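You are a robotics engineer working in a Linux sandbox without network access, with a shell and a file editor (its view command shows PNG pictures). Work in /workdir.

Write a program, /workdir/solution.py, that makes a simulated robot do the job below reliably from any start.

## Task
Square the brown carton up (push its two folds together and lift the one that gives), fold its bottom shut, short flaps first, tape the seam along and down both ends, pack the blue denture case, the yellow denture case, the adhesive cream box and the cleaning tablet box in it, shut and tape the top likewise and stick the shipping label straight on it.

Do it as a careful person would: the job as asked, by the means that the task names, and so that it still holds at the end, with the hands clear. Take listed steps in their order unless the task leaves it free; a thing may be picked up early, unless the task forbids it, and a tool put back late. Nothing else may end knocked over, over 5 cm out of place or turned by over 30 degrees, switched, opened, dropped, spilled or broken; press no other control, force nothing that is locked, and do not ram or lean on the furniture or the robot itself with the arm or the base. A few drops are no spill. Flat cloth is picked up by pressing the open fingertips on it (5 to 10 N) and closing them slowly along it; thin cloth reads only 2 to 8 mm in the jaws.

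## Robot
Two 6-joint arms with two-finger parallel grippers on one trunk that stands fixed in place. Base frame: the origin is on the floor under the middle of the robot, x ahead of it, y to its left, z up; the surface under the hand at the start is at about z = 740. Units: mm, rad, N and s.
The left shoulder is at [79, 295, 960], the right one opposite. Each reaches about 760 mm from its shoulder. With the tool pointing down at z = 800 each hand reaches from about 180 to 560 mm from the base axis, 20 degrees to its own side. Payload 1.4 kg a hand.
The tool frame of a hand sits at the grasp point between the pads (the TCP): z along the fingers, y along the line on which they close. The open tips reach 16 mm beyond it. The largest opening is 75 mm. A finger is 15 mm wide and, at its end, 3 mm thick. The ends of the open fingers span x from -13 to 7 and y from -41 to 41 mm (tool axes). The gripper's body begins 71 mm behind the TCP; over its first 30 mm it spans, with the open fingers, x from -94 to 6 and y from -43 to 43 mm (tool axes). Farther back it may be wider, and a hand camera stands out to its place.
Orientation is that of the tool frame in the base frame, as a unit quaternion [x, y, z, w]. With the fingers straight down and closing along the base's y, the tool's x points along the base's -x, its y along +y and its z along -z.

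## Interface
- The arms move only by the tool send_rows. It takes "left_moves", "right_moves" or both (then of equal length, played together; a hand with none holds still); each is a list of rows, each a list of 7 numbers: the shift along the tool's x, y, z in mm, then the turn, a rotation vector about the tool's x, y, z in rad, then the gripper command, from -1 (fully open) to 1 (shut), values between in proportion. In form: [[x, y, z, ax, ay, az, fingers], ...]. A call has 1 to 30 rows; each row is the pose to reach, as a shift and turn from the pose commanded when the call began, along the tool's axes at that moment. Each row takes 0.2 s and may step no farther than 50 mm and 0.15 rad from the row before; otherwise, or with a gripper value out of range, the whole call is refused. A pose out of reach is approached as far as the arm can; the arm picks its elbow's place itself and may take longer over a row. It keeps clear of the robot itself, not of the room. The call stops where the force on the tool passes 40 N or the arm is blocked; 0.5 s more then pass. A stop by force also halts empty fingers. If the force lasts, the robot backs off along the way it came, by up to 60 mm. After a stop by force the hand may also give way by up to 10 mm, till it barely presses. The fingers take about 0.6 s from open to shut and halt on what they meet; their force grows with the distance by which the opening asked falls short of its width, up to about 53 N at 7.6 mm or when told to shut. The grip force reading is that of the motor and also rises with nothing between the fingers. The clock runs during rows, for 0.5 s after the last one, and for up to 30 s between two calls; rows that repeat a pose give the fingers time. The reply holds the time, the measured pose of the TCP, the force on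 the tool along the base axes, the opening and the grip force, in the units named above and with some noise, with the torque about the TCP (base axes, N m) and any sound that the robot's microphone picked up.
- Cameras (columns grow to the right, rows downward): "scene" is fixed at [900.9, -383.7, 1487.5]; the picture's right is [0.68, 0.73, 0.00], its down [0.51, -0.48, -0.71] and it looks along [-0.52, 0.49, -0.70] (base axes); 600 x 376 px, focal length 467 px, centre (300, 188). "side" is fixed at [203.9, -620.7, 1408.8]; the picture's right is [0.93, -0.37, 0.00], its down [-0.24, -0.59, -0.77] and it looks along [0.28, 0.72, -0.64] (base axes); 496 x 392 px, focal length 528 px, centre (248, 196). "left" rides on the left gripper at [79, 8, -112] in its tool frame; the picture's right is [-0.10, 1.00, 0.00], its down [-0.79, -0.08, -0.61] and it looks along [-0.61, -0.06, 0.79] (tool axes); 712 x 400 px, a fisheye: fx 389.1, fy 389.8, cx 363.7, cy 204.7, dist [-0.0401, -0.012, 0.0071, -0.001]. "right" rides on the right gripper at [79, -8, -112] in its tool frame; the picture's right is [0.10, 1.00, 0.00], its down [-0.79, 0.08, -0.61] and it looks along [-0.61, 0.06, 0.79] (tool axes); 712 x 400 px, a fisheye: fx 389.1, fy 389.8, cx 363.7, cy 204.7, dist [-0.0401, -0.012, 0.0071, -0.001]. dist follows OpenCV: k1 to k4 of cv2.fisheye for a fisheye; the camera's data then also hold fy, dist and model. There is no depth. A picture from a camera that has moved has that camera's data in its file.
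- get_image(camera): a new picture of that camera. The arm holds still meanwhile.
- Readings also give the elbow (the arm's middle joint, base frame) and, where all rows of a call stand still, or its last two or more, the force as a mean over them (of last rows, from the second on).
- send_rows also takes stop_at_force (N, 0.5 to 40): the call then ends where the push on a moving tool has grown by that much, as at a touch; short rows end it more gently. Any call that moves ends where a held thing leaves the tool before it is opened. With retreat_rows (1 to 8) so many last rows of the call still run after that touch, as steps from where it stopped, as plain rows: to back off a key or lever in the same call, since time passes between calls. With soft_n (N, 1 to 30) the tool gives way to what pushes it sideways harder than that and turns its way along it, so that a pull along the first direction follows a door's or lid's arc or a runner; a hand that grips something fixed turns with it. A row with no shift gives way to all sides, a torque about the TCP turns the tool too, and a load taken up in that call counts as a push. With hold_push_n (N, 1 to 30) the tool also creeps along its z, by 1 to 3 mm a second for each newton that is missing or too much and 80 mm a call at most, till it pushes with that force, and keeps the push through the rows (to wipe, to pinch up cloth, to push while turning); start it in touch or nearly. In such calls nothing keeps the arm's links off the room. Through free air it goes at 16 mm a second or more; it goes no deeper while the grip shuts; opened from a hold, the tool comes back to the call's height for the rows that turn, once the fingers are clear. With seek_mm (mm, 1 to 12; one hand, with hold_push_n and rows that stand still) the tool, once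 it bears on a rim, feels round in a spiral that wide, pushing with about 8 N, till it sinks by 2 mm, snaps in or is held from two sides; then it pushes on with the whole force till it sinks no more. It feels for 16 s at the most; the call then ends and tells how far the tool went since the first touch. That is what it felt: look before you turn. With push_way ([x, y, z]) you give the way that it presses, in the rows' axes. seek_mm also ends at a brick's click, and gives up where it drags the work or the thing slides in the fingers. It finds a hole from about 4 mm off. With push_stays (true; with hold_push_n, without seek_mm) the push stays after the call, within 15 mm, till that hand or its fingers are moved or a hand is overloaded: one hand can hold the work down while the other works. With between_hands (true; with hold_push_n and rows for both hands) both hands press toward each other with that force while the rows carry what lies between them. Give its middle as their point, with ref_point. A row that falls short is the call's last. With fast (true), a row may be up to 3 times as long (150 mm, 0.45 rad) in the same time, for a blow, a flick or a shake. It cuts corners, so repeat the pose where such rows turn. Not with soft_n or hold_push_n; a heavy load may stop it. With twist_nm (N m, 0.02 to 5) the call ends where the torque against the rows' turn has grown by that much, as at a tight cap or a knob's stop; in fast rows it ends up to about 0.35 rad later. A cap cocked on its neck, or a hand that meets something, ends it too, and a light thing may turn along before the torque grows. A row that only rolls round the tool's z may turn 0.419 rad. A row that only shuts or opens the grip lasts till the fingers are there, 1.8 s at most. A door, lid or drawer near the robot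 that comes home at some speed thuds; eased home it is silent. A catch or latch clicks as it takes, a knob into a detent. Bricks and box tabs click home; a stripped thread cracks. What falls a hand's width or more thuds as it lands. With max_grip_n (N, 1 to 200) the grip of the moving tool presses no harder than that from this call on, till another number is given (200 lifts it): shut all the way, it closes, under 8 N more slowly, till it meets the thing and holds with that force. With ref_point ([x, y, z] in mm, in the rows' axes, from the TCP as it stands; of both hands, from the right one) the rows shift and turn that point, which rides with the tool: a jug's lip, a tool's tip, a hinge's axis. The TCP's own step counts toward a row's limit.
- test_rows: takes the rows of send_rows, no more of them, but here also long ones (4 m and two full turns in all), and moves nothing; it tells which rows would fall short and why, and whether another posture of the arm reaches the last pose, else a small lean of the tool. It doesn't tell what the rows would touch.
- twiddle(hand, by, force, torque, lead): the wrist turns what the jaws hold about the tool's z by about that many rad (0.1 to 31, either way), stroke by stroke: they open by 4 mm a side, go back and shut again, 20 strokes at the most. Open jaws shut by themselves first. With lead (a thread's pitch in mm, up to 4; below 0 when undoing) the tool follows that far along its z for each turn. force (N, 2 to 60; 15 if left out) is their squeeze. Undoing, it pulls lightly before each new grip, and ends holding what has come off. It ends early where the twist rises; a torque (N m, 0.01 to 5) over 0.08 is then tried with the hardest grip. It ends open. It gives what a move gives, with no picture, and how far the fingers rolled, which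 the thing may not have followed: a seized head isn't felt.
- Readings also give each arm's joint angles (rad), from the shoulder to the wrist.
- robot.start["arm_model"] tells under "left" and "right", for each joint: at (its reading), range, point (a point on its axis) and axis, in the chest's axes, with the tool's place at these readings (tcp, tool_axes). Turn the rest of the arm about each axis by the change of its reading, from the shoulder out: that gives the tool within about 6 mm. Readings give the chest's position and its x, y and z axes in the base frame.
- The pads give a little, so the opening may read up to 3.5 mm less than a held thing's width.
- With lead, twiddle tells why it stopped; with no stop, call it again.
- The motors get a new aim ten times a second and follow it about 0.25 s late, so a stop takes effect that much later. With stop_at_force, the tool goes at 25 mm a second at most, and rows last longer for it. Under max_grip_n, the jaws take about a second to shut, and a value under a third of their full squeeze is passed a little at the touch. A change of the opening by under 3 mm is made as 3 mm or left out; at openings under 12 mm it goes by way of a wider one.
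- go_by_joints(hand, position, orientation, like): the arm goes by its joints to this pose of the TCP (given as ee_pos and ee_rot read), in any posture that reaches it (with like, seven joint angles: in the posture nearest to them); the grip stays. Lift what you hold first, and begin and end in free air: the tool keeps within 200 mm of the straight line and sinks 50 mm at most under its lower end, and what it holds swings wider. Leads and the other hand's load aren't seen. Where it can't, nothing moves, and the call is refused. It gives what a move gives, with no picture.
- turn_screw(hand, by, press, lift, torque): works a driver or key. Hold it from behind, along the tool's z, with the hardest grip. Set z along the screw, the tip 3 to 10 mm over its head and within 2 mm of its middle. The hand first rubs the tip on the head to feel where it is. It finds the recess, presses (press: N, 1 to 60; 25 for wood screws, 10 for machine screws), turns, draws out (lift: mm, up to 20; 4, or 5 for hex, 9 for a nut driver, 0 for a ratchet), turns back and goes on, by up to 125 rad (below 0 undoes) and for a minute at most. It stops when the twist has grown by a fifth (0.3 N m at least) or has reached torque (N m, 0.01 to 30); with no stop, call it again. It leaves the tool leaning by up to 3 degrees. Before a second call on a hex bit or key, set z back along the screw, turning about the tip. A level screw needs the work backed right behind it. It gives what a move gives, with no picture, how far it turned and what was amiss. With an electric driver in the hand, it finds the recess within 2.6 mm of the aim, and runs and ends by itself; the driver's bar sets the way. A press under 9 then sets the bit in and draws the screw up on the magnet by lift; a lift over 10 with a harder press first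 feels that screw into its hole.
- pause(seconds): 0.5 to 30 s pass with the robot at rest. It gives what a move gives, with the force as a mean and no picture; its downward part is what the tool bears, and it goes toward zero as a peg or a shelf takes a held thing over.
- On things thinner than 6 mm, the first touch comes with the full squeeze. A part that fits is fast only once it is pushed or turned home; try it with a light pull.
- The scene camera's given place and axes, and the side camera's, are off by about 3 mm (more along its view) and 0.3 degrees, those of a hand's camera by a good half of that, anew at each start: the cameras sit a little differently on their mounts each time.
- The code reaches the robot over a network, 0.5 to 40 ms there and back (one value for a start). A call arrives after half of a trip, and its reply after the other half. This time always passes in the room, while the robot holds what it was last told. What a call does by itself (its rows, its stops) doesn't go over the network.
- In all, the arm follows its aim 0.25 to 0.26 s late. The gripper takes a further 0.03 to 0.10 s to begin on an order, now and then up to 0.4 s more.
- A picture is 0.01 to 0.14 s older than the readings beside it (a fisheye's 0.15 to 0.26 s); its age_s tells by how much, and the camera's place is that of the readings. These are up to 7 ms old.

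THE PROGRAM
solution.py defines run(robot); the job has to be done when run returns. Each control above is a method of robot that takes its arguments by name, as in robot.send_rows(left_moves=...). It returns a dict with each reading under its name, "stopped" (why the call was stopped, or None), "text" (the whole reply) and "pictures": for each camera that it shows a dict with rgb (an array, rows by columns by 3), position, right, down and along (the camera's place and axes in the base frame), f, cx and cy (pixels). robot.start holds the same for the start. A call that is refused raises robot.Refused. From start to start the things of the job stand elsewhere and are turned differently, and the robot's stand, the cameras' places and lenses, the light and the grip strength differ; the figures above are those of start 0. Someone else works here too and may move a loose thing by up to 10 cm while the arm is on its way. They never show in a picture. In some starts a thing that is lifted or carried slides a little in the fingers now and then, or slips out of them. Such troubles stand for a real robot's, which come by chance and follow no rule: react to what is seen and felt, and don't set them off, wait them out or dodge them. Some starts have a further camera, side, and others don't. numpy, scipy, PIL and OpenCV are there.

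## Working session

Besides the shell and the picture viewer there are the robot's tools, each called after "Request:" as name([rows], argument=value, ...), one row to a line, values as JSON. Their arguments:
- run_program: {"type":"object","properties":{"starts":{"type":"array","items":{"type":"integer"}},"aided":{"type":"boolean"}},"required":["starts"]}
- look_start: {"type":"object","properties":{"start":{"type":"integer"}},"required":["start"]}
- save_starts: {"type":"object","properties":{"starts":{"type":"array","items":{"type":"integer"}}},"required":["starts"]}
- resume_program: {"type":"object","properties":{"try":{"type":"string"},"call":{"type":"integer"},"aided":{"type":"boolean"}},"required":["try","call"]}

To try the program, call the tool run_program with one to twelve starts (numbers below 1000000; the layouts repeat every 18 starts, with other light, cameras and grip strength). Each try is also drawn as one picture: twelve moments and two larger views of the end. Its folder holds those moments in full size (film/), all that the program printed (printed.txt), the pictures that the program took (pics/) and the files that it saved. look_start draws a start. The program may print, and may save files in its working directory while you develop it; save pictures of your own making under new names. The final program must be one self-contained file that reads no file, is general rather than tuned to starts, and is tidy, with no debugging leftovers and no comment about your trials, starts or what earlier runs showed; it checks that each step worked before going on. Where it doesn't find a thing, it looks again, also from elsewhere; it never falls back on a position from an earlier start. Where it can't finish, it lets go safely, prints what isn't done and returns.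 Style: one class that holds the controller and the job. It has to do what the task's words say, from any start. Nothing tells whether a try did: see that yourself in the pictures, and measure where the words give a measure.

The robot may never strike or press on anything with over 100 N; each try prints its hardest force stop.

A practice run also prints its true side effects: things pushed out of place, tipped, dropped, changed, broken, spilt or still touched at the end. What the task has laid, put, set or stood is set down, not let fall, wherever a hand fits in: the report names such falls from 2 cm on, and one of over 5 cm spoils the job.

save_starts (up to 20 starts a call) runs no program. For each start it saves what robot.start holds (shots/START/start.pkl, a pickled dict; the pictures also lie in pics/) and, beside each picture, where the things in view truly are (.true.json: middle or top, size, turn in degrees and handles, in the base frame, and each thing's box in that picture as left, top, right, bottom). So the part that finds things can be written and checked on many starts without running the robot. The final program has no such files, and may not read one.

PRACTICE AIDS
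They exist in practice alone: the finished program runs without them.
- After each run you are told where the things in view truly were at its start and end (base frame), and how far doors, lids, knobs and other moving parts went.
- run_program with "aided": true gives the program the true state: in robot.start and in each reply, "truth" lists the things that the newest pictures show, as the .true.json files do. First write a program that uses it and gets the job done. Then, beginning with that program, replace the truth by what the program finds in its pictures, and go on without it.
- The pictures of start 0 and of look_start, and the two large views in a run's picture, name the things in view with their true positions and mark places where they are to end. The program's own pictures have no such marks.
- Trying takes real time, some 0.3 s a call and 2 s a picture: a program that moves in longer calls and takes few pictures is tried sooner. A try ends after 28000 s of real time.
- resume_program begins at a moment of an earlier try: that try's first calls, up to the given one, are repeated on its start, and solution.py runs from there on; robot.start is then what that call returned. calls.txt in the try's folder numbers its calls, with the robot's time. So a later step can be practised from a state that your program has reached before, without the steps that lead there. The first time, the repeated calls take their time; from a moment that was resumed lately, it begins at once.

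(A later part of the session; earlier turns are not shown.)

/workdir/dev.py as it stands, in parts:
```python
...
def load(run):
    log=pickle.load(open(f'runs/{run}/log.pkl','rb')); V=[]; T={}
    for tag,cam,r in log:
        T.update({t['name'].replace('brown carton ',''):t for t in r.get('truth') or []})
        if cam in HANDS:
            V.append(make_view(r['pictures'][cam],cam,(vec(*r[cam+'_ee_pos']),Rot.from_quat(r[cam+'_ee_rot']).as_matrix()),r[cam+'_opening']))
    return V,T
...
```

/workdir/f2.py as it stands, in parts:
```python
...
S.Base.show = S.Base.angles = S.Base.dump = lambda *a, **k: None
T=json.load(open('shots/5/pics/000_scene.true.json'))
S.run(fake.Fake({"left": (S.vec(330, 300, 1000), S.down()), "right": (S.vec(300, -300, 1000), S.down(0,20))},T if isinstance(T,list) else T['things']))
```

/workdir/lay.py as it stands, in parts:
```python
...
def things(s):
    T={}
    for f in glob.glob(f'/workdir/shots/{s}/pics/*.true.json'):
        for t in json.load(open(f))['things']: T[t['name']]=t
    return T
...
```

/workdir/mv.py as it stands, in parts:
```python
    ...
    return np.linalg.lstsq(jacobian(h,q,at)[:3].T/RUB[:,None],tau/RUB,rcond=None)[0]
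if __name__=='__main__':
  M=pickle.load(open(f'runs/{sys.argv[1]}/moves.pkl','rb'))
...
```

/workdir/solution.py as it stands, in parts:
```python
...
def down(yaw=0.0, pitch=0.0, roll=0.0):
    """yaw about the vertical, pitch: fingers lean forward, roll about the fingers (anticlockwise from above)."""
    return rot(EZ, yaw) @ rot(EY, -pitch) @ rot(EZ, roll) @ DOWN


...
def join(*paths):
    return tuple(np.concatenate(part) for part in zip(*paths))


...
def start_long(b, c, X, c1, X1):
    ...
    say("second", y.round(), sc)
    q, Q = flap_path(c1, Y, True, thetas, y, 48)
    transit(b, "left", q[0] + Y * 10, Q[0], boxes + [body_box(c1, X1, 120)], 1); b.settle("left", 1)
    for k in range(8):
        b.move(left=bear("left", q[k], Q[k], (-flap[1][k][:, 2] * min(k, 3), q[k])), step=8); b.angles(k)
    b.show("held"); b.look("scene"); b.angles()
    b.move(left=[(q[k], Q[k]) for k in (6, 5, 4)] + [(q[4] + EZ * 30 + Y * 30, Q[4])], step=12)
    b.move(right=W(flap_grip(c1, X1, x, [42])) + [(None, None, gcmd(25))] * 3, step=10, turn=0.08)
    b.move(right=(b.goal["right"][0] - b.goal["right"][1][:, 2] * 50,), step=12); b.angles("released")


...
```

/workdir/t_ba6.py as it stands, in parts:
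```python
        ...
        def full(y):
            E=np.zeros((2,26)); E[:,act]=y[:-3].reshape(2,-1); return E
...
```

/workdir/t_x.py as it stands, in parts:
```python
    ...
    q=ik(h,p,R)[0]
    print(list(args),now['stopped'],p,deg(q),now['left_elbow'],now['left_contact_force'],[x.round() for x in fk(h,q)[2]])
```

```bash
mkdir -p /workdir/f; cd /workdir; cat > f/00_head.py <<'E'
"""Builds a flat carton, packs it, tapes it shut and labels it, with two soft arms.

Lengths are in mm, angles in degrees, forces in N. A pose is a pair of a place and axes, a box is a pose with half sizes.
The geometry takes any leading dimensions, so that whole paths, and many candidates for them, are worked out at once.
"""
import cv2
import numpy as np
from scipy import ndimage
from scipy.spatial.transform import Rotation

rad, deg = np.radians, np.degrees
EX, EY, EZ = EYE = np.eye(3)
HANDS = ("left", "right")
SIDE = {"left": 1.0, "right": -1.0}
OTHER = {"left": "right", "right": "left"}
TABLE = 740.0

JOINT_LOW = np.array([-148, -88, 2, -88, 2, -118.0])
JOINT_HIGH = np.array([173, 118, 175, 88, 178, 118.0])
STIFFNESS = rad([80, 80, 80, 10, 10, 10])  # N m for each degree
FRICTION = np.array([0.35, 1.0, 0.8, 0.09, 0.1, 0.08])
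MOST_TORQUE = np.array([5, 6, 5, 2.5, 2.5, 1.2])

# An arm's error: six joint offsets, its shift, its pitch, the wrist's softness, and its camera's shift and turn.
USUAL_ERROR = np.array([0, 0.3, 0, 1.0, 0, 0, 4, -1, -3, -0.8, 0.85, 0, 0, 0, 0, 0, 0])
ERROR_SPREAD = np.array([0.6, 0.5, 0.5, 2.5, 1.5, 1.5, 2.5, 2, 2, 0.3, 0.25, 1.7, 1.7, 1.7, 0.17, 0.17, 0.17])

# Spheres (x, y, z, radius) in the tool's axes; a finger's y counts from its pad.
FINGER = np.array([(-3, 1.5, 14, 2), (5, 1.5, 14, 2), (-10, 3, 4, 3), (4, 3, 4, 3), (-19, 4, -6, 4), (3, 4, -6, 4), (-27, 6, -18, 6),
                   (1, 6, -18, 6), (-35, 8, -30, 8), (-1, 8, -30, 8), (-43, 14, -50, 14), (-7, 14, -50, 14), (-84, 14, -63, 12)])
PALM = np.array([(x, y, -77, 12) for x in (-83, -44, -5) for y in (-32, 0, 32)] + [(-44, 0, z, 31) for z in (-115, -150, -180)]
                + [(x, 0, -128, 9) for x in (5, 35, 58)] + [(86, 0, -126, 21)])
TIP_SPHERES = 8
TIP = np.array([0, 0, 16.0])
TRUNK = [(np.array([0, 0, 825.0]), EYE, np.array([190, 440, 37.0])), (np.array([0, 0, 1200.0]), EYE, np.array([40, 40, 400.0]))]


def vec(*parts):
    return np.stack(np.broadcast_arrays(*parts), -1).astype(float)


def size(v):
    return np.linalg.norm(v, axis=-1)


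def unit(v):
    return v / size(v)[..., None]


def times(amount, v):
    return np.asarray(amount)[..., None] * v


def sin(angle):
    return np.sin(rad(angle))


def cos(angle):
    return np.cos(rad(angle))


def heading(v):
    return deg(np.arctan2(v[..., 1], v[..., 0]))


def wrap(angle, period=360):
    return (angle + period / 2) % period - period / 2


def turn(axis, angle):
    skew, angle = np.cross(EYE, np.asarray(axis)[..., None, :]), np.asarray(angle)[..., None, None]
    return EYE + sin(angle) * skew + (1 - cos(angle)) * (skew @ skew)


def spin(v):
    """The turn about v by its length."""
    return turn(v / (size(v)[..., None] + 1e-12), size(v))


def spun(axes):
    return deg(Rotation.from_matrix(axes.reshape(-1, 3, 3)).as_rotvec()).reshape(axes.shape[:-1])


def back(axes):
    return np.swapaxes(axes, -1, -2)


def apply(axes, v):
    return (axes @ np.asarray(v, float)[..., None])[..., 0]


def frame(z, y):
    z, y = np.broadcast_arrays(unit(z), y)
    y = unit(y - times((y * z).sum(-1), z))
    return np.stack([np.cross(y, z), y, z], -1)


def leaning(x, y, roll):
    """The tool pointing down, rolled about the vertical and then leant toward x and y."""
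    return spin(vec(y, np.negative(x), 0)) @ turn(EZ, roll) @ frame(-EZ, EY)


def within(outer, inner):
    """A pose or box given in the axes of another pose."""
    return (outer[0] + apply(outer[1], inner[0]), outer[1] @ inner[1], *inner[2:])


def inverse(pose):
    return -apply(back(pose[1]), pose[0]), back(pose[1])


def shifted(pose, by):
    return (pose[0] + by, *pose[1:])


def withdrawn(pose, by):
    """The tool drawn back along its fingers."""
    return pose[0] - times(by, pose[1][..., 2]), pose[1]


def tool_at(point, axes, spot=TIP):
    """The pose at which that spot of the tool lies on the point."""
    return point - apply(axes, spot), axes


def rows(path):
    """The path with as many places as axes, and at least one row."""
    shape = np.broadcast_shapes(path[0].shape[:-1], path[1].shape[:-2], (1,))
    return np.broadcast_to(path[0], shape + (3,)), np.broadcast_to(path[1], shape + (3, 3))


def row(path, index):
    places, axes = rows(path)
    return places[..., index, :], axes[..., index, :, :]


def joined(*paths):
    paths = [rows(path) for path in paths]
    lead = np.broadcast_shapes(*(path[0].shape[:-2] for path in paths))
    return tuple(np.concatenate([np.broadcast_to(path[k], lead + path[k].shape[-2 - k:]) for path in paths], -2 - k) for k in (0, 1))


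def least(*values):
    return np.min(np.broadcast_arrays(*values), 0)


def chain(hand, q):
    """The tool's pose, the axes behind joint 4, and the places of shoulder, elbow, joint 4 and wrist."""
    side = SIDE[hand]
    base = turn(EZ, -side * q[..., 0])
    points = [vec(60, 300 * side, 960) + 20 * base[..., 0]]
    for k, link in enumerate(((0, 0, 264), (-60, 0, 245), (0, 0, 74))):
        axes = base @ turn(EY, q[..., 1:k + 2].sum(-1))
        points.append(points[-1] + apply(axes, link))
    tool = axes @ turn(EX, side * (90 - q[..., 4])) @ turn(EZ, -side * q[..., 5])
    return (points[-1] + apply(tool, (44, 0, 166.3)), tool), axes, points


def solve(hand, pose):
    """The joint angles for a pose, and how much farther the arm could stretch."""
    side, forearm, crook = SIDE[hand], np.hypot(245, 60), deg(np.arctan2(60, 245))
    wrist = pose[0] - apply(pose[1], (44, 0, 166.3)) - vec(60, 300 * side, 960)
    axes = turn(EZ, -heading(wrist)) @ pose[1]
    lean, swing = (heading(axes[..., ::-2, 2]) + 30) % 360 - 30, deg(np.arcsin(np.clip(-axes[..., 1, 2], -1, 1)))
    roll = heading((turn(EX, -swing) @ turn(EY, -lean) @ axes)[..., 0])
    reach = vec(wrist[..., 2] - 74 * cos(lean), size(wrist[..., :2]) - 20 - 74 * sin(lean))
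    bend = deg(np.arccos(np.clip((size(reach) ** 2 - 264 ** 2 - forearm ** 2) / (2 * 264 * forearm), -1, 1)))
    upper = heading(reach) - heading(vec(264 + forearm * cos(bend), forearm * sin(bend)))
    q = vec(-side * heading(wrist), upper, bend + crook, lean - upper - bend - crook, 90 - side * swing, -side * roll)
    return q, 264 + forearm - size(reach)


def jacobian(hand, q, spot):
    """For each joint, how a spot of the tool shifts (m) and turns for each rad."""
    tool, axes, (shoulder, elbow, fourth, wrist) = chain(hand, q)
    side, point = SIDE[hand], tool[0] + apply(tool[1], spot)
    joints = [(-side * EZ, vec(60, 300 * side, 0)), (axes[..., 1], shoulder), (axes[..., 1], elbow), (axes[..., 1], fourth),
              (-side * axes[..., 0], wrist), (-side * tool[1][..., 2], wrist)]
    return np.stack([np.concatenate(np.broadcast_arrays(np.cross(axis, point - at) / 1000, axis), -1) for axis, at in joints], -2)


def sag(q, error):
    """How far the links stand from where the motors read, by their offsets and their weight."""
    lean, swing = q[..., 1:4].sum(-1), q[..., 4] - 90
    wrist = sin(lean) * (0.69 + 0.62 * cos(swing)), 0.62 * sin(swing) * cos(lean)
    elbow = wrist[0] + 4.5 * sin(q[..., 1] + q[..., 2] - 14)
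    soft = [error[10] * (0.37 * torque + 0.12 * np.tanh(torque / 0.05)) for torque in wrist]
    return error[:6] + vec(0, 0.03 * (elbow + 7.2 * sin(q[..., 1])), 0.03 * elbow, *soft, 0)


def mounting(error):
    pivot, axes = vec(60, 0, 960), turn(EY, error[9])
    return pivot + error[6:9] - axes @ pivot, axes


def true_pose(hand, q, error):
    return within(mounting(error), chain(hand, q + sag(q, error))[0])


def motor_angles(hand, pose, error):
    """What the motors read at a true pose, and the margin to the nearest limit."""
    q, spare = solve(hand, within(inverse(mounting(error)), pose))
    q = q - sag(q - error[:6], error)
    return q, np.minimum(np.minimum(q - JOINT_LOW, JOINT_HIGH - q).min(-1), spare / 2)


def box_gap(spheres, box):
    """For each pose and sphere, its distance from the box."""
    local = np.abs((spheres[0] - np.asarray(box[0])[..., None, :]) @ box[1]) - box[2]
    return size(np.maximum(local, 0)) + np.minimum(local.max(-1), 0) - spheres[1]


def sphere_gap(one, other):
    square = (one[0] ** 2).sum(-1)[..., None] + (other[0] ** 2).sum(-1)[..., None, :] - 2 * one[0] @ back(other[0])
    return (np.sqrt(np.maximum(square, 0)) - one[1][:, None] - other[1]).min((-1, -2))


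def search(score, *bounds, rounds=8, crowd=96):
    """The parameters within the bounds that score highest, and that score. score gets a column of values for each."""
    low, high = np.array(bounds, float).T
    chance = np.random.default_rng(0)
    tried = chance.uniform(low, high, (4 * crowd, len(low)))
    scores = score(*tried.T[..., None])
    for _ in range(rounds):
        top = np.argsort(-scores)[:crowd // 6]
        tried, scores = tried[top], scores[top]
        parents = tried[chance.integers(len(top), size=crowd) ** 2 // len(top)]
        spread = (0.7 * tried.std(0) + 0.02 * (high - low)) * chance.uniform(0.1, 1, (crowd, 1))
        new = np.clip(parents + spread * chance.normal(size=parents.shape), low, high)
        tried, scores = np.vstack([tried, new]), np.r_[scores, score(*new.T[..., None])]
    return tried[scores.argmax()], scores.max()
E
cat > f/20_arm.py <<'E'


class Packer:
    """The controller of both arms, and the job."""

    def __init__(self, robot):
        self.robot, self.now = robot, robot.start
        self.error = {hand: USUAL_ERROR for hand in HANDS}
        self.sent = {hand: self.reading(hand) for hand in HANDS}
        self.goal = {hand: self.pose(hand) for hand in HANDS}
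        self.opening = {hand: min(self.now[hand + "_opening"], 75) for hand in HANDS}
        self.bias = {hand: np.zeros(6) for hand in HANDS}
        self.drag = {hand: np.zeros(6) for hand in HANDS}
        self.push = {hand: (np.zeros(3), TIP) for hand in HANDS}
        self.weight = {hand: (np.zeros(3), TIP) for hand in HANDS}
        self.carried = {hand: np.zeros((0, 4)) for hand in HANDS}
        self.things = {}

    # The arms

    def call(self, name, **arguments):
        self.now = {**self.now, **getattr(self.robot, name)(**arguments)}
        self.noted(name, arguments)  #DEV

    def reading(self, hand):
        return vec(*self.now[hand + "_ee_pos"]), Rotation.from_quat(self.now[hand + "_ee_rot"]).as_matrix()

    def angles(self, hand):
        return solve(hand, self.reading(hand))[0]

    def lag(self, hand):
        return solve(hand, self.sent[hand])[0] - self.angles(hand)

    def link_angles(self, hand):
        """The motors' angles, less what the gears give under the load."""
        lag = self.lag(hand)
        return self.angles(hand) - 0.04 * lag - vec(0.12, 0, 0, 0, 0, 0) * np.tanh(10 * lag)

    def pose(self, hand):
        return true_pose(hand, self.link_angles(hand), self.error[hand])

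    def point(self, hand, spot=TIP):
        return within(self.pose(hand), (spot, EYE))[0]

    def torque(self, hand, q, load):
        return apply(jacobian(hand, q, load[1])[..., :3], load[0])

    def felt(self, hand, spot=TIP):
        """The force that the tool exerts at that spot, besides bearing what it holds."""
        q = self.angles(hand)
        torque = STIFFNESS * self.lag(hand) - self.torque(hand, q, self.weight[hand]) - FRICTION * self.drag[hand]
        return np.linalg.lstsq(jacobian(hand, q, spot)[:, :3] / FRICTION[:, None], torque / FRICTION, rcond=None)[0]

    def resume(self, hand):
        """Makes the pose where the hand stands its command again."""
        place, axes = self.sent[hand] = self.reading(hand)
        try:
            self.call("go_by_joints", hand=hand, position=place.tolist(), orientation=Rotation.from_matrix(axes).as_quat().tolist())
        except self.robot.Refused:
            pass
        self.goal[hand], self.bias[hand] = self.pose(hand), np.zeros(6)

    def send(self, paths, **options):
        """Plays the paths' rows, each led by as much as friction and loads hold the arm back."""
        commands = {}
        for hand, path in paths.items():
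            q = motor_angles(hand, joined(self.goal[hand], path), self.error[hand])[0]
            drags = []
            for change in np.diff(q, axis=0):
                self.drag[hand] = np.clip(self.drag[hand] + change / 0.2, -1, 1)
                drags.append(self.drag[hand])
            before = solve(hand, self.sent[hand])[0]
            lead = self.bias[hand] + sum(self.torque(hand, q, load[hand]) for load in (self.push, self.weight)) / STIFFNESS
            lead += 0.7 * FRICTION / STIFFNESS * np.array(drags[:1] + drags)
            lead += times(np.linspace(1, 0, len(q)) ** 2, before - q[0] - lead[0])
            commands[hand], self.goal[hand] = np.clip(q + lead, JOINT_LOW + 0.3, JOINT_HIGH - 0.3), row(path, -1)
        poses = [chain(hand, q)[0] for hand, q in commands.items()]
        strides = np.max([np.maximum(size(np.diff(p, axis=0)) / 45, size(spun(back(R[:-1]) @ R[1:])) / 8) for p, R in poses], 0)
        marks = np.concatenate([k + np.arange(1, n + 1) / n for k, n in enumerate(strides.astype(int) + 1)])
        for part in np.array_split(marks, -(-len(marks) // 30)):
            moves = {}
            for hand, q in commands.items():
                path = chain(hand, vec(*(np.interp(part, np.arange(len(q)), joint) for joint in q.T)))[0]
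                place, axes = within(inverse(self.sent[hand]), path)
                moves[hand + "_moves"] = np.c_[place, rad(spun(axes)), np.full(len(part), 1 - self.opening[hand] / 37.5)].tolist()
                self.sent[hand] = row(path, -1)
            self.call("send_rows", **moves, **options)
            if self.now["stopped"] or "out of reach" in self.now["text"]:
                for hand in paths:
                    self.resume(hand)
                return False
        return True

    def spaced(self, paths, step):
        """The paths from the hands' goals on, with equal numbers of rows at most one step apart."""
        count = max(len(rows(path)[0]) for path in paths.values())
        ways = {hand: joined(self.goal[hand], row(path, np.minimum(np.arange(count), len(rows(path)[0]) - 1))) for hand, path in paths.items()}
        legs = {hand: (np.diff(p, axis=0), spun(R[1:] @ back(R[:-1]))) for hand, (p, R) in ways.items()}
        steps = np.max([np.maximum(size(shift) / step, size(swing) / min(step / 2.5, 7)) for shift, swing in legs.values()], 0).astype(int) + 1
        leg, share = np.repeat(np.arange(count), steps), np.concatenate([np.arange(1, n + 1) / n for n in steps])
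        return {hand: (p[leg] + times(share, legs[hand][0][leg]), spin(times(share, legs[hand][1][leg])) @ R[leg]) for hand, (p, R) in ways.items()}

    def move(self, step=15, **paths):
        return self.send(self.spaced(paths, step))

    def correct(self, hand):
        """Leads the arm on by what it still lacks of its goal, except in the direction in which it pushes."""
        q, (force, spot) = self.link_angles(hand), self.push[hand]
        motion = jacobian(hand, q, spot).T
        way = np.r_[force / (size(force) + 1e-9), 0, 0, 0]
        lack = motion @ (motor_angles(hand, self.goal[hand], self.error[hand])[0] - q)
        torque = STIFFNESS * (self.bias[hand] + 0.8 * np.linalg.solve(motion, lack - way * (way @ lack)))
        torque -= (way @ np.linalg.solve(motion.T, torque)) * (way @ motion)
        self.bias[hand] = torque / max(1, *np.abs(torque / MOST_TORQUE)) / STIFFNESS

    def settle(self, *hands, rounds=2):
        for _ in range(rounds):
            for hand in hands:
                self.correct(hand)
            self.send({hand: self.goal[hand] for hand in hands})

    def follow(self, step=8, **paths):
        """Goes along the paths row by row, and corrects the arms after each."""
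        paths = self.spaced(paths, step)
        for k in range(len(next(iter(paths.values()))[0])):
            if not self.send({hand: row(path, k) for hand, path in paths.items()}):
                return False
            for hand in paths:
                self.correct(hand)
        return True

    def press(self, hand, force, spot=TIP):
        self.push[hand] = np.array(force, float), spot

    def relax(self, *hands):
        for hand in hands:
            self.push[hand], self.bias[hand] = (np.zeros(3), TIP), np.zeros(6)

    def jaws(self, hand, opening, **options):
        self.opening[hand] = opening
        self.send({hand: row(self.goal[hand], [0] * 5)}, **options)
        return self.now[hand + "_opening"]

    # Keeping clear

    def spheres(self, hand, path, opening=0):
        """Spheres that cover the arm along a path, the fingertips first, and its margin to the limits."""
        path = rows(path)
        q, margin = motor_angles(hand, path, self.error[hand])
        finger = FINGER + (0, opening / 2, 0, 0)
        tool = np.vstack([np.stack([finger, finger * (1, -1, 1, 1)], 1).reshape(-1, 4), PALM, self.carried[hand]])
        _, axes, (shoulder, elbow, fourth, wrist) = chain(hand, q + self.error[hand][:6])
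        forearm = -230 * (axes @ turn(EY, -q[..., 3]))[..., 2]
        arm = [(wrist - 62 * axes[..., 0], 42), ((wrist + fourth) / 2 - 45 * axes[..., 0], 30), (elbow, 48), (0.4 * shoulder + 0.6 * elbow, 38)]
        arm += [(fourth + share * forearm, 43) for share in np.linspace(0, 1, 5)]
        links = np.stack([centre for centre, _ in arm], -2) + self.error[hand][6:9]
        centres = np.concatenate([path[0][..., None, :] + tool[:, :3] @ back(path[1]), links], -2)
        return centres, np.r_[tool[:, 3], [radius for _, radius in arm]], margin

    def standing(self, hand):
        return self.spheres(hand, self.goal[hand], self.opening[hand])

    def room(self, *without):
        return TRUNK + [box for name, box in self.things.items() if name not in without]

    def gaps(self, spheres, boxes, arms=(), table=TABLE):
        """For each pose, the least distance from the limits, the table, the boxes and other arms."""
        return least(2.5 * spheres[2], (spheres[0][..., 2] - spheres[1]).min(-1) - table,
                     *(box_gap(spheres, box).min(-1) for box in boxes), *(sphere_gap(spheres, arm) - 6 for arm in arms))

    def slant_gaps(self, spheres, *boxes):
        """The same for boxes that the fingertips touch: near the tips, a small distance counts for more."""
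        share = np.clip(size(spheres[0] - spheres[0][..., :4, :].mean(-2, keepdims=True)) / 150, 0.05, 1)
        return least(*((box_gap(spheres, box) / share)[..., TIP_SPHERES:].min(-1) for box in boxes))

    def travel(self, hand, pose, opening=None, boxes=None):
        """Goes through free air, along a curve of the joints that keeps clear of everything."""
        opening = self.opening[hand] if opening is None else opening
        boxes, other = self.room() if boxes is None else boxes, [self.standing(OTHER[hand])]
        first, last = motor_angles(hand, joined(self.goal[hand], pose), self.error[hand])[0]

        def curve(bulge, count=19):
            t, bulge = np.linspace(0, 1, count)[:, None], vec(*bulge)
            q = first + (last - first) * t + 3 * t * (1 - t) * ((1 - t) * bulge[..., :6] + t * bulge[..., 6:])
            return true_pose(hand, np.clip(q, JOINT_LOW, JOINT_HIGH), self.error[hand])

        def score(*bulge):
            path = curve(bulge)
            gaps = self.gaps(self.spheres(hand, path, max(opening, self.opening[hand])), boxes, other)
            run = np.cumsum(size(np.diff(path[0], axis=-2, prepend=path[0][..., :1, :])), -1)
            wanted = least(35, gaps[..., :1] + run / 4, gaps[..., -1:] + (run[..., -1:] - run) / 4)
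            return (gaps - wanted).min(-1) - np.abs(vec(*bulge)).sum((-1, -2)) / 25 - run[..., -1] / 100

        bulge, best = np.zeros(12), score(*np.zeros((12, 1, 1)))[0]
        for reach in (20, 45, 80):
            if best < -9 - reach / 10:
                bulge, best = max((bulge, best), search(score, *[(-reach, reach)] * 12, crowd=48, rounds=10), key=lambda found: found[1])
        say("travel", hand, round(best), self.gaps(self.spheres(hand, curve(bulge), opening), boxes, other)[::3].round()) if best < -15 else 0  #DEV
        self.relax(hand)
        self.opening[hand] = opening
        path = curve(bulge, 41)
        count = int(np.maximum(size(np.diff(path[0], axis=0)) / 28, size(spun(path[1][1:] @ back(path[1][:-1]))) / 6).sum()) + 3
        return self.send({hand: row(curve(bulge, count), slice(1, None))})
E
cat > f/dev0.py <<'E'


import pickle
np.set_printoptions(precision=1, suppress=True, linewidth=200)
DBG = open("dbg.txt", "w")
TRUTH, LOG = {}, []


def say(*a):
    print(*[round(float(k), 1) if isinstance(k, (float, np.floating)) else k for k in a], file=DBG, flush=True)
E
cat > f/dev1.py <<'E'

    def noted(self, name, arguments):
        self.calls = getattr(self, "calls", 0) + 1
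        for t in self.now.get("truth") or []:
            TRUTH[t["name"].replace("brown carton ", "")] = t
        extra = [l for l in self.now["text"].split("\n") if l and not l.startswith(("time", "left_", "right_", "chest", "left joints", "right joints", "stops so far"))]
        if extra and name != "get_image":
            say("TEXT", self.calls, *extra)

    def show(self, tag="", hands="", ref=None):
        T = {t["name"].replace("brown carton ", ""): t for t in self.now.get("truth") or []}
        out = [self.calls, tag] + ["".join(w[0] for w in n.split()).replace("f", "F", n.startswith("front")) + "=%d" % t["now"] for n, t in sorted(T.items())
                                   if "now" in t and "door" not in n and "back wall" != n != "right wall" and abs(t["now"]) > 1.5]
        if "inside" in T:
            out += [T["inside"]["top"], "%d" % T["inside"]["yaw"]]
        if "brown carton" in T:
            out += ["t%d" % T["brown carton"]["tilt"]]
        for h in HANDS:
            if h[0] in hands:
                p, R = self.pose(h)
                spot = self.push[h][1]
                G = EYE if ref is None else ref[1]
                out += ["|" + h[0], (self.point(h, spot) - (0 if ref is None else ref[0])) @ G, "e", (self.point(h, spot) - within(self.goal[h], (spot, EYE))[0]) @ G,
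                        size(spun(R @ self.goal[h][1].T)), "F", self.felt(h, spot) @ G]
        say(*out)

    def peek(self, *cameras):
        for camera in cameras or ("side", "scene"):
            if camera in self.robot.start["pictures"] or camera != "side" or True:
                try:
                    self.call("get_image", camera=camera)
                except self.robot.Refused:
                    pass

    def true_carton(self, z=860):
        for n in ("inside", "brown carton", "left wall", "right wall"):
            TRUTH.pop(n, None)
        self.peek()
        T = TRUTH
        if "inside" in T:
            c, X = vec(*T["inside"]["top"]), turn(EZ, T["inside"]["yaw"]) @ EX
        else:
            l, r = vec(*T["left wall"]["centre"]), vec(*T["right wall"]["centre"])
            c, X = (l + r) / 2, unit(l - r)
        c[2] = z
        return c, turn(EZ, heading(X if X[1] + X[0] > 0 else -X))

    def start5(self):
        self.error = {"left": vec(-0.3, 0.4, -0.2, 3.7, -0.5, 0.9, 13.2, 1.1, -4.3, -0.8, 1, -0.1, -0.6, 0.5, -0.1, -0.1, 0.0),
                      "right": vec(-0.1, 1.1, -0.7, 2.6, -0.6, 0.9, 10.2, -2.0, -3.5, -1.2, 1, -2.7, -1.0, 0, 0, 0, 0)}
        for n, c, s, yaw in (("blue", (568, 219, 758), (78, 58, 36), -82), ("yellow", (569, 84, 758), (78, 58, 36), 11), ("cream", (366, -171, 752), (105, 30, 24), 144),
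                             ("tablets", (573, -31, 757), (70, 45, 34), -102), ("feeder", (543, -159, 778), (120, 144, 76), -86), ("gun", (418, 395, 769), (307, 125, 58), 9)):
            self.things[n] = vec(*c), turn(EZ, yaw), vec(*s) / 2
        self.things["wall"] = within((vec(395, 111, 740), turn(EZ, 4)), (vec(0, 885, 400), EYE, vec(2000, 500, 1000)))
        self.things["leaflet"] = within((vec(395, 111, 740), turn(EZ, 4)), (vec(380, 0, 130), EYE, vec(100, 400, 135)))
        for h in HANDS:
            self.resume(h)
E
cat > m.sh <<'E'
#!/bin/bash
# dev build: m.sh exp.py
cd /workdir; cat f/0*.py f/dev0.py f/1*.py f/2*.py f/dev1.py f/[3-8]*.py "$@" > solution.py 2>/dev/null; python3 -m py_compile solution.py
E
chmod +x m.sh
```

```text
(no output)
```

```bash
cd /workdir; cat > f/05_things.py <<'E'


def hinge(facing, angle):
    """The hinge of the upper flap on the wall that faces that way, folded in by the angle: x out of the flap, z to its rim."""
    return within((0, turn(EZ, facing)), (vec(70, 0, 48) if facing % 180 else vec(95, 0, 44.5), turn(EY, np.negative(angle))))


def flap(carton, facing, angle):
    return within(within(carton, hinge(facing, angle)), (vec(0, 0, 35), EYE, vec(1.75, 95 if facing % 180 else 67, 35)))


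def on_flap(carton, facing, angle, along, out):
    return within(within(carton, hinge(facing, angle)), (vec(3, along, out), EYE))[0]


def flap_grip(carton, facing, angle, slant, along, out=52):
    """The jaws round a flap, the fingers slanting along its hinge."""
    return within(within(carton, hinge(facing, angle)), (vec(0, along, out), frame(vec(0, sin(slant), -cos(slant)), -EX)))


def body(carton, above=48):
    """The carton's box from the table up to that height over its middle."""
    below = carton[0][..., 2] - TABLE
    return within(carton, (vec(0, 0, (above - below) / 2), EYE, vec(97, 72, (above + below) / 2)))


# The tape gun's axes: x toward its roller, y toward its roll, z up as it lies.
ROLLER = vec(142, -47, 0)
GUN_WEIGHT = 5.5
GUN_SPHERES = np.array([(x, -15, 0, 18) for x in (-140, -112, -84, -56)] + [(35, 12, 0, 56), (-20, -15, -10, 22), (95, -30, -22, 12), (125, -25, 0, 14)]
                       + [(142, -47, z, 13) for z in (-17, 0, 17)])


def gun_grip(facing, along=-60):
    """The jaws round the gun's handle, with the hand's camera toward the roller (1) or away from it (-1)."""
    return vec(along, -15, -7), frame(-EZ, -facing * EY)


def gun_on(carton, along, up, slope, across=0):
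    """The gun with its roller at that place in the plane of the seam."""
    return within(carton, tool_at(vec(along, across, up), frame(EY, vec(-sin(slope), 0, cos(slope))), ROLLER))
E
cat > f/50_close.py <<'E'

    # Folding

    def fold_long_flaps(self, carton, target):
        """The right hand sets the carton to the target by its right flap; both hands fold the long flaps over the short ones."""
        room, rolled = self.room("carton"), np.linspace(0, 66, 4)

        def spanning(sideways, lean, across, high):
            return within(target, tool_at(vec(0, across, high), turn(EX, sideways) @ turn(EY, lean) @ frame(-EZ, EX)))

        def score(slant, along, *span):
            free = joined(flap_grip(carton, -90, 0, slant, along, vec(100, 52)), flap_grip(target, -90, 40, slant, along))
            right, left = self.spheres("right", flap_grip(target, -90, rolled, slant, along), 4), self.spheres("left", spanning(*span, vec(44, 44, 44, 44)), 75)
            return least(self.gaps(self.spheres("right", free, 45), room).min(-1), self.gaps(right, room, [left]).min(-1), 20,
                         box_gap(right, body(target)).min((-1, -2)) + 12,
                         self.gaps(left, room + [flap(target, 90, 0), flap(target, -90, rolled)]).min(-1) + 5) - (abs(along / 20) + abs(span[1] / 3) + abs(span[2] / 20))[:, 0]

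        (slant, along, *span), best = search(score, (20, 75), (-75, -20), (-45, 10), (-15, 15), (0, 45))
        say("long", vec(slant, along, *span), best)  #DEV
        self.things["carton"] = body(carton, 118)
        self.travel("right", flap_grip(carton, -90, 0, slant, along, 100), 45)
        self.follow(15, right=flap_grip(carton, -90, 0, slant, along))
        self.settle("right")
        self.jaws("right", 0)
        self.show("gripped", "r", carton)  #DEV
        start, end = flap_grip(carton, -90, 0, slant, along), flap_grip(target, -90, 0, slant, along)
        self.follow(15, right=joined(shifted(start, 3 * EZ), shifted(end, 3 * EZ), end))
        self.settle("right")
        self.show("set", "r", target)  #DEV
        self.things["carton"] = body(target, 70)
        self.travel("left", spanning(*span, 125), 75, self.room() + [flap(target, side, 0) for side in (90, -90)])
        self.follow(15, left=spanning(*span, vec(70, 44)))
        self.settle("left", rounds=1)
        self.show("shorts", "l", target)  #DEV
        for angle in rolled[1:]:
            self.follow(right=flap_grip(target, -90, angle, slant, along))
            self.show("roll", "r", target)  #DEV
        self.move(left=spanning(*span, 125))
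        self.settle("right", rounds=1)

        folding, still = np.linspace(-30, 90, 7), [self.standing("right")]

        def pushing(x, y, roll, dx, dy, shift, angles=folding):
            share = (angles + 30) / 120
            return tool_at(on_flap(target, 90, angles, shift, 50), leaning(x + share * dx, y + share * dy, roll))

        def score(*way):
            left = self.spheres("left", pushing(*way))
            return least(self.gaps(left, room, still), self.slant_gaps(left, flap(target, 90, folding), flap(target, -90, 66)), 20).min(-1) \
                - (abs(way[3] / 50) + abs(way[4] / 50) + abs(way[5] / 10 - 2))[:, 0]

        way, best = search(score, (-40, 60), (-60, 60), (-180, 180), (-30, 30), (-30, 30), (-20, 50))
        say("second", way, best)  #DEV
        self.things["carton"] = body(target, 120)
        self.travel("left", shifted(row(pushing(*way), 0), 10 * target[1][:, 1]), 0)
        for angle in np.linspace(-30, 90, 16):
            self.follow(left=pushing(*way, angle), right=self.goal["right"])
            self.show("push %d" % angle, "lr", target)  #DEV
        self.press("left", -7 * EZ)
        self.settle("left", rounds=1)
        self.follow(right=flap_grip(target, -90, 40, slant, along))
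        self.jaws("right", 25)
        self.move(right=withdrawn(self.goal["right"], 50))
        self.show("released", "l", target)  #DEV

    def plan_hold(self, carton, along, arms, boxes=()):
        """A pose in which the right hand's fingers lie across the seam and keep both long flaps down."""
        def holding(crossing, slope, out=0, up=0):
            way = vec(cos(crossing) * cos(slope), sin(crossing) * cos(slope), -sin(slope))
            return within(carton, tool_at(vec(along, 14 - out, 50 + up), frame(way, np.cross(way, -EZ)), vec(7, 0, 16)))

        def score(crossing, slope):
            right = self.spheres("right", holding(crossing, slope, vec(0, 0, 50), vec(0, 25, 60)), 14)
            return least(self.gaps(right, self.room("carton") + list(boxes), arms), box_gap(right, body(carton))[..., 26:].min(-1), 25).min(-1) - (slope / 2 + abs(crossing - 80) / 10)[:, 0]

        way, best = search(score, (35, 110), (12, 30), rounds=3, crowd=48)
        say("hold", way, best)  #DEV
        return lambda out=0, up=0: holding(*way, out, up)
E
cat > f/60_gun.py <<'E'

    # The tape gun

    def take_gun(self, gun, facing):
        grip = within(gun, gun_grip(facing))
        self.things["gun"] = (*gun, vec(153, 62, 29))
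        self.travel("left", withdrawn(grip, 70), 55)
        self.follow(15, left=withdrawn(grip, 25))
        self.move(6, left=grip)
        width = self.jaws("left", 0)
        say("gun width", width)  #DEV
        self.gun_hold = inverse(gun_grip(facing))
        self.carried["left"] = np.c_[within(self.gun_hold, (GUN_SPHERES[:, :3], EYE))[0], GUN_SPHERES[:, 3]]
        self.weight["left"] = GUN_WEIGHT * EZ, within(self.gun_hold, (vec(35, 0, -5), EYE))[0]
        del self.things["gun"]
        self.follow(left=shifted(grip, 15 * EZ))

    def holding_gun(self, gun):
        return within(gun, inverse(self.gun_hold))

    def lay_gun(self, gun):
        grip = self.holding_gun(gun)
        self.follow(left=shifted(grip, 4 * EZ))
        self.weight["left"], self.carried["left"] = (np.zeros(3), TIP), np.zeros((0, 4))
        self.relax("left")
        self.move(5, left=grip)
        self.jaws("left", 55)
        self.move(left=withdrawn(grip, 70))
        self.things["gun"] = (*gun, vec(153, 62, 29))
E
cat > x1.py <<'E'


def run(robot):
    b = Packer(robot)
    b.start5()
    carton = b.true_carton()
    b.things["carton"] = body(carton, 118)
    b.travel("left", (vec(300, 330, 1000), leaning(20, 0, 0)))
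    gun = b.things["gun"][:2]
    b.take_gun(gun, -1)
    turned = tool_at(vec(392, 388, 769), turn(EZ, -53), vec(-60, -15, 0))
    b.follow(15, left=shifted(b.holding_gun(turned), 15 * EZ)); b.show("turned", "l")
    b.lay_gun(turned)
    target = vec(400, 60, 860), turn(EZ, 27)
    b.fold_long_flaps(carton, target)
    hold = b.plan_hold(target, 65, [b.standing("left")])
    b.things["carton"] = body(target, 105)
    b.travel("right", hold(75, 60), 14)
    for out, up in ((55, 48), (38, 40), (22, 26), (10, 12), (0, 0)):
        b.follow(right=hold(out, up)); b.show("plough", "r", target)
    b.press("right", -12 * EZ, vec(7, 0, 16)); b.settle("right"); b.show("hold", "r", target)
    b.relax("left"); b.move(left=withdrawn(b.goal["left"], 50)); b.show("left off", "r", target)
    b.things["carton"] = body(target)
    b.peek(); say(TRUTH["red tape gun"], turned[0])
    g = TRUTH["red tape gun"]
    b.take_gun((vec(*g["centre"]), turn(EZ, g["yaw"])), 1)
    b.follow(15, left=shifted(b.goal["left"], 45 * EZ)); b.settle("left"); b.show("up", "l")
    b.peek(); say(TRUTH["red tape gun"], within(b.pose("left"), b.gun_hold)[0], b.bias["left"] * STIFFNESS)
E
./m.sh x1.py; cat > fake.py <<'E'
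"""Runs solution.py against an ideal robot: fake.py [x y psi]"""
import sys, json, time, numpy as np
from scipy.spatial.transform import Rotation as Rot
class Fake:
    Refused = KeyError
    def __init__(s, poses, truth=()):
        s.P = poses; s.truth = list(truth); s.start = s.reply()
    def reply(s):
        r = dict(stopped=None, text="", pictures={c: None for c in ("left", "right", "scene", "side")}, truth=s.truth)
        for h, (p, R) in s.P.items():
            r.update({h + "_ee_pos": list(p), h + "_ee_rot": list(Rot.from_matrix(R).as_quat()), h + "_opening": 20.0, h + "_contact_force": [0, 0, 0]})
        return r
    def send_rows(s, left_moves=None, right_moves=None, **k):
        for h, m in (("left", left_moves), ("right", right_moves)):
            if m:
                a = np.vstack([np.zeros(7), m]); assert len(m) <= 30 and np.linalg.norm(np.diff(a[:, :3], axis=0), axis=1).max() < 50
                assert (Rot.from_rotvec(a[1:, 3:6]) * Rot.from_rotvec(a[:-1, 3:6]).inv()).magnitude().max() < .15
                p, R = s.P[h]; s.P[h] = p + R @ m[-1][:3], R @ Rot.from_rotvec(m[-1][3:6]).as_matrix()
        return s.reply()
    def go_by_joints(s, hand, position, orientation, **k):
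        s.P[hand] = np.array(position), Rot.from_quat(orientation).as_matrix(); return s.reply()
    def pause(s, **k): return s.reply()
    def get_image(s, **k): return s.reply()
if __name__ == "__main__":
    import solution as S
    S.DBG = sys.stdout
    S.Packer.show = lambda *a, **k: None
    c = [float(a) for a in sys.argv[1:]] or (359, 91, 92, 860)
    S.Packer.true_carton = lambda b, z=860: (S.vec(c[0], c[1], c[3]), S.turn(S.EZ, c[2]))
    T = json.load(open('shots/5/pics/000_scene.true.json')); t = time.time()
    S.run(Fake({"left": (S.vec(330, 300, 1000), S.leaning(20, 0, 0)), "right": (S.vec(300, -250, 1000), S.leaning(20, 0, 0))}, T if isinstance(T, list) else T['things']))
    print(round(time.time() - t), 's')
E
python3 fake.py
```

```text
gun width 20.0
long [ 70.  -75.  -16.9   3.5  27.8] 10.3
second [ 38.1 -47.4  -5.2  -0.5  -0.3  19.8] 20.0
hold [79.9 14.6] 17.7
{'name': 'red tape gun', 'centre': [418.0, 395.0, 769.0], 'size': [307.0, 125.0, 58.0], 'yaw': 9.0, 'tilt': 0, 'foot_top_z': [740.0, 798.0], 'handles': [[329.0, 364.0, 769.0]], 'box': [392, 171, 470, 244]} [440.1 349.1 769. ]
gun width 20.0
{'name': 'red tape gun', 'centre': [418.0, 395.0, 769.0], 'size': [307.0, 125.0, 58.0], 'yaw': 9.0, 'tilt': 0, 'foot_top_z': [740.0, 798.0], 'handles': [[329.0, 364.0, 769.0]], 'box': [392, 171, 470, 244]} [428.4 304.4 851.9] [-0.   0.3  0.3  0.1  0.   1.2]
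12 s
```

Request:
resume_program(try="028_start5", call=79, aided=true)

```text
start 5: the program ran to its end; ended at 349 s after 150 calls; force stops 0; side effects: pk carton back is still touched; pk gun is still touched; pk carton back bottom is still touched; pk carton front bottom is still touched; picture: runs/038_start5/film.png
truly, at the start (base frame, mm): blue denture case middle [568.0, 219.0, 758.0], turned -82.0 degrees; brown carton inside top [348.0, 178.0, 813.0], turned -86.0 degrees; yellow denture case middle [569.0, 84.0, 758.0], turned 11.0 degrees; adhesive cream box middle [366.0, -171.0, 752.0], turned 144.0 degrees; cleaning tablet box middle [573.0, -31.0, 757.0], turned -102.0 degrees; shipping label middle [530.0, -160.0, 815.0], turned -86.0 degrees; brown carton left bottom flap middle [308.0, 200.0, 748.0], turned to 0.0 degrees (shut 90.0, open 0.0); brown carton left wall middle [388.0, 206.0, 748.0], turned to 2.0 degrees (shut 90.0, open 0.0); brown carton front bottom flap middle [306.0, 175.0, 742.0], turned to 0.0 degrees (shut 90.0, open 0.0); brown carton left top flap middle [468.0, 211.0, 748.0], turned to 0.0 degrees (shut 90.0, open 0.0); brown carton front top flap middle [474.0, 187.0, 742.0], turned to 0.0 degrees (shut 90.0, open 0.0); brown carton back bottom flap middle [316.0, 35.0, 751.0], turned to 0.0 degrees (shut 90.0, open 0.0); brown carton back wall middle [400.0, 41.0, 751.0], turned to 178.0 degrees (shut 90.0, open 0.0); red tape gun middle [418.0, 395.0, 769.0], turned 9.0 degrees; brown carton right bottom flap middle [322.0, 10.0, 744.0], turned to -0.0 degrees (shut 90.0, open 0.0); brown carton right wall middle [402.0, 16.0, 744.0], turned to 2.0 degrees (shut 90.0, open 0.0)
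truly, at the end (base frame, mm): brown carton middle [384.0, 94.0, 856.0], turned -163.0 degrees; blue denture case middle [570.0, 199.0, 758.0], turned -69.0 degrees; brown carton inside top [405.0, 26.0, 900.0], turned -163.0 degrees; yellow denture case middle [569.0, 84.0, 758.0], turned 11.0 degrees; adhesive cream box middle [366.0, -171.0, 752.0], turned 144.0 degrees; cleaning tablet box middle [573.0, -31.0, 757.0], turned -102.0 degrees; shipping label middle [530.0, -160.0, 815.0], turned -86.0 degrees; brown carton left bottom flap middle [466.0, 44.0, 903.0], turned to 89.0 degrees (shut 90.0, open 0.0); brown carton front bottom flap middle [394.0, 62.0, 912.0], turned to 78.1 degrees (shut 90.0, open 0.0); red tape gun middle [447.0, 351.0, 830.0], turned -54.0 degrees; brown carton left wall middle [500.0, 55.0, 858.0], turned to 91.1 degrees (shut 90.0, open 0.0); brown carton back bottom flap middle [419.0, -8.0, 915.0], turned to 76.6 degrees (shut 90.0, open 0.0); brown carton right bottom flap middle [348.0, 9.0, 902.0], turned to 89.1 degrees (shut 90.0, open 0.0); brown carton back wall middle [430.0, -42.0, 859.0], turned to 88.9 degrees (shut 90.0, open 0.0); brown carton left top flap middle [500.0, 53.0, 778.0], turned to -0.1 degrees (shut 90.0, open 0.0); brown carton front top flap middle [388.0, 83.0, 774.0], turned to 15.8 degrees (shut 90.0, open 0.0)
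truly, parts that move: brown carton left bottom flap turns from 90 (shut) to 0 (open) degrees: 0 at the start, 0 to 101.4 on the way, 89 at the end; brown carton left wall turns from 90 (shut) to 0 (open) degrees: 2 at the start, 2 to 92.7 on the way, 91.1 at the end; brown carton front bottom flap turns from 90 (shut) to 0 (open) degrees: 0 at the start, -15.7 to 90.3 on the way, 78.1 at the end; brown carton left top flap turns from 90 (shut) to 0 (open) degrees: 0 at the start, -0.1 to 0.1 on the way, -0.1 at the end; brown carton front top flap turns from 90 (shut) to 0 (open) degrees: 0 at the start, -7.1 to 17.2 on the way, 15.8 at the end; brown carton back bottom flap turns from 90 (shut) to 0 (open) degrees: 0 at the start, -5.8 to 84.2 on the way, 76.6 at the end; brown carton back wall turns from 90 (shut) to 0 (open) degrees: 178 at the start, 87.3 to 178 on the way, 88.9 at the end; brown carton right bottom flap turns from 90 (shut) to 0 (open) degrees: -0 at the start, -0 to 90 on the way, 89.1 at the end
```

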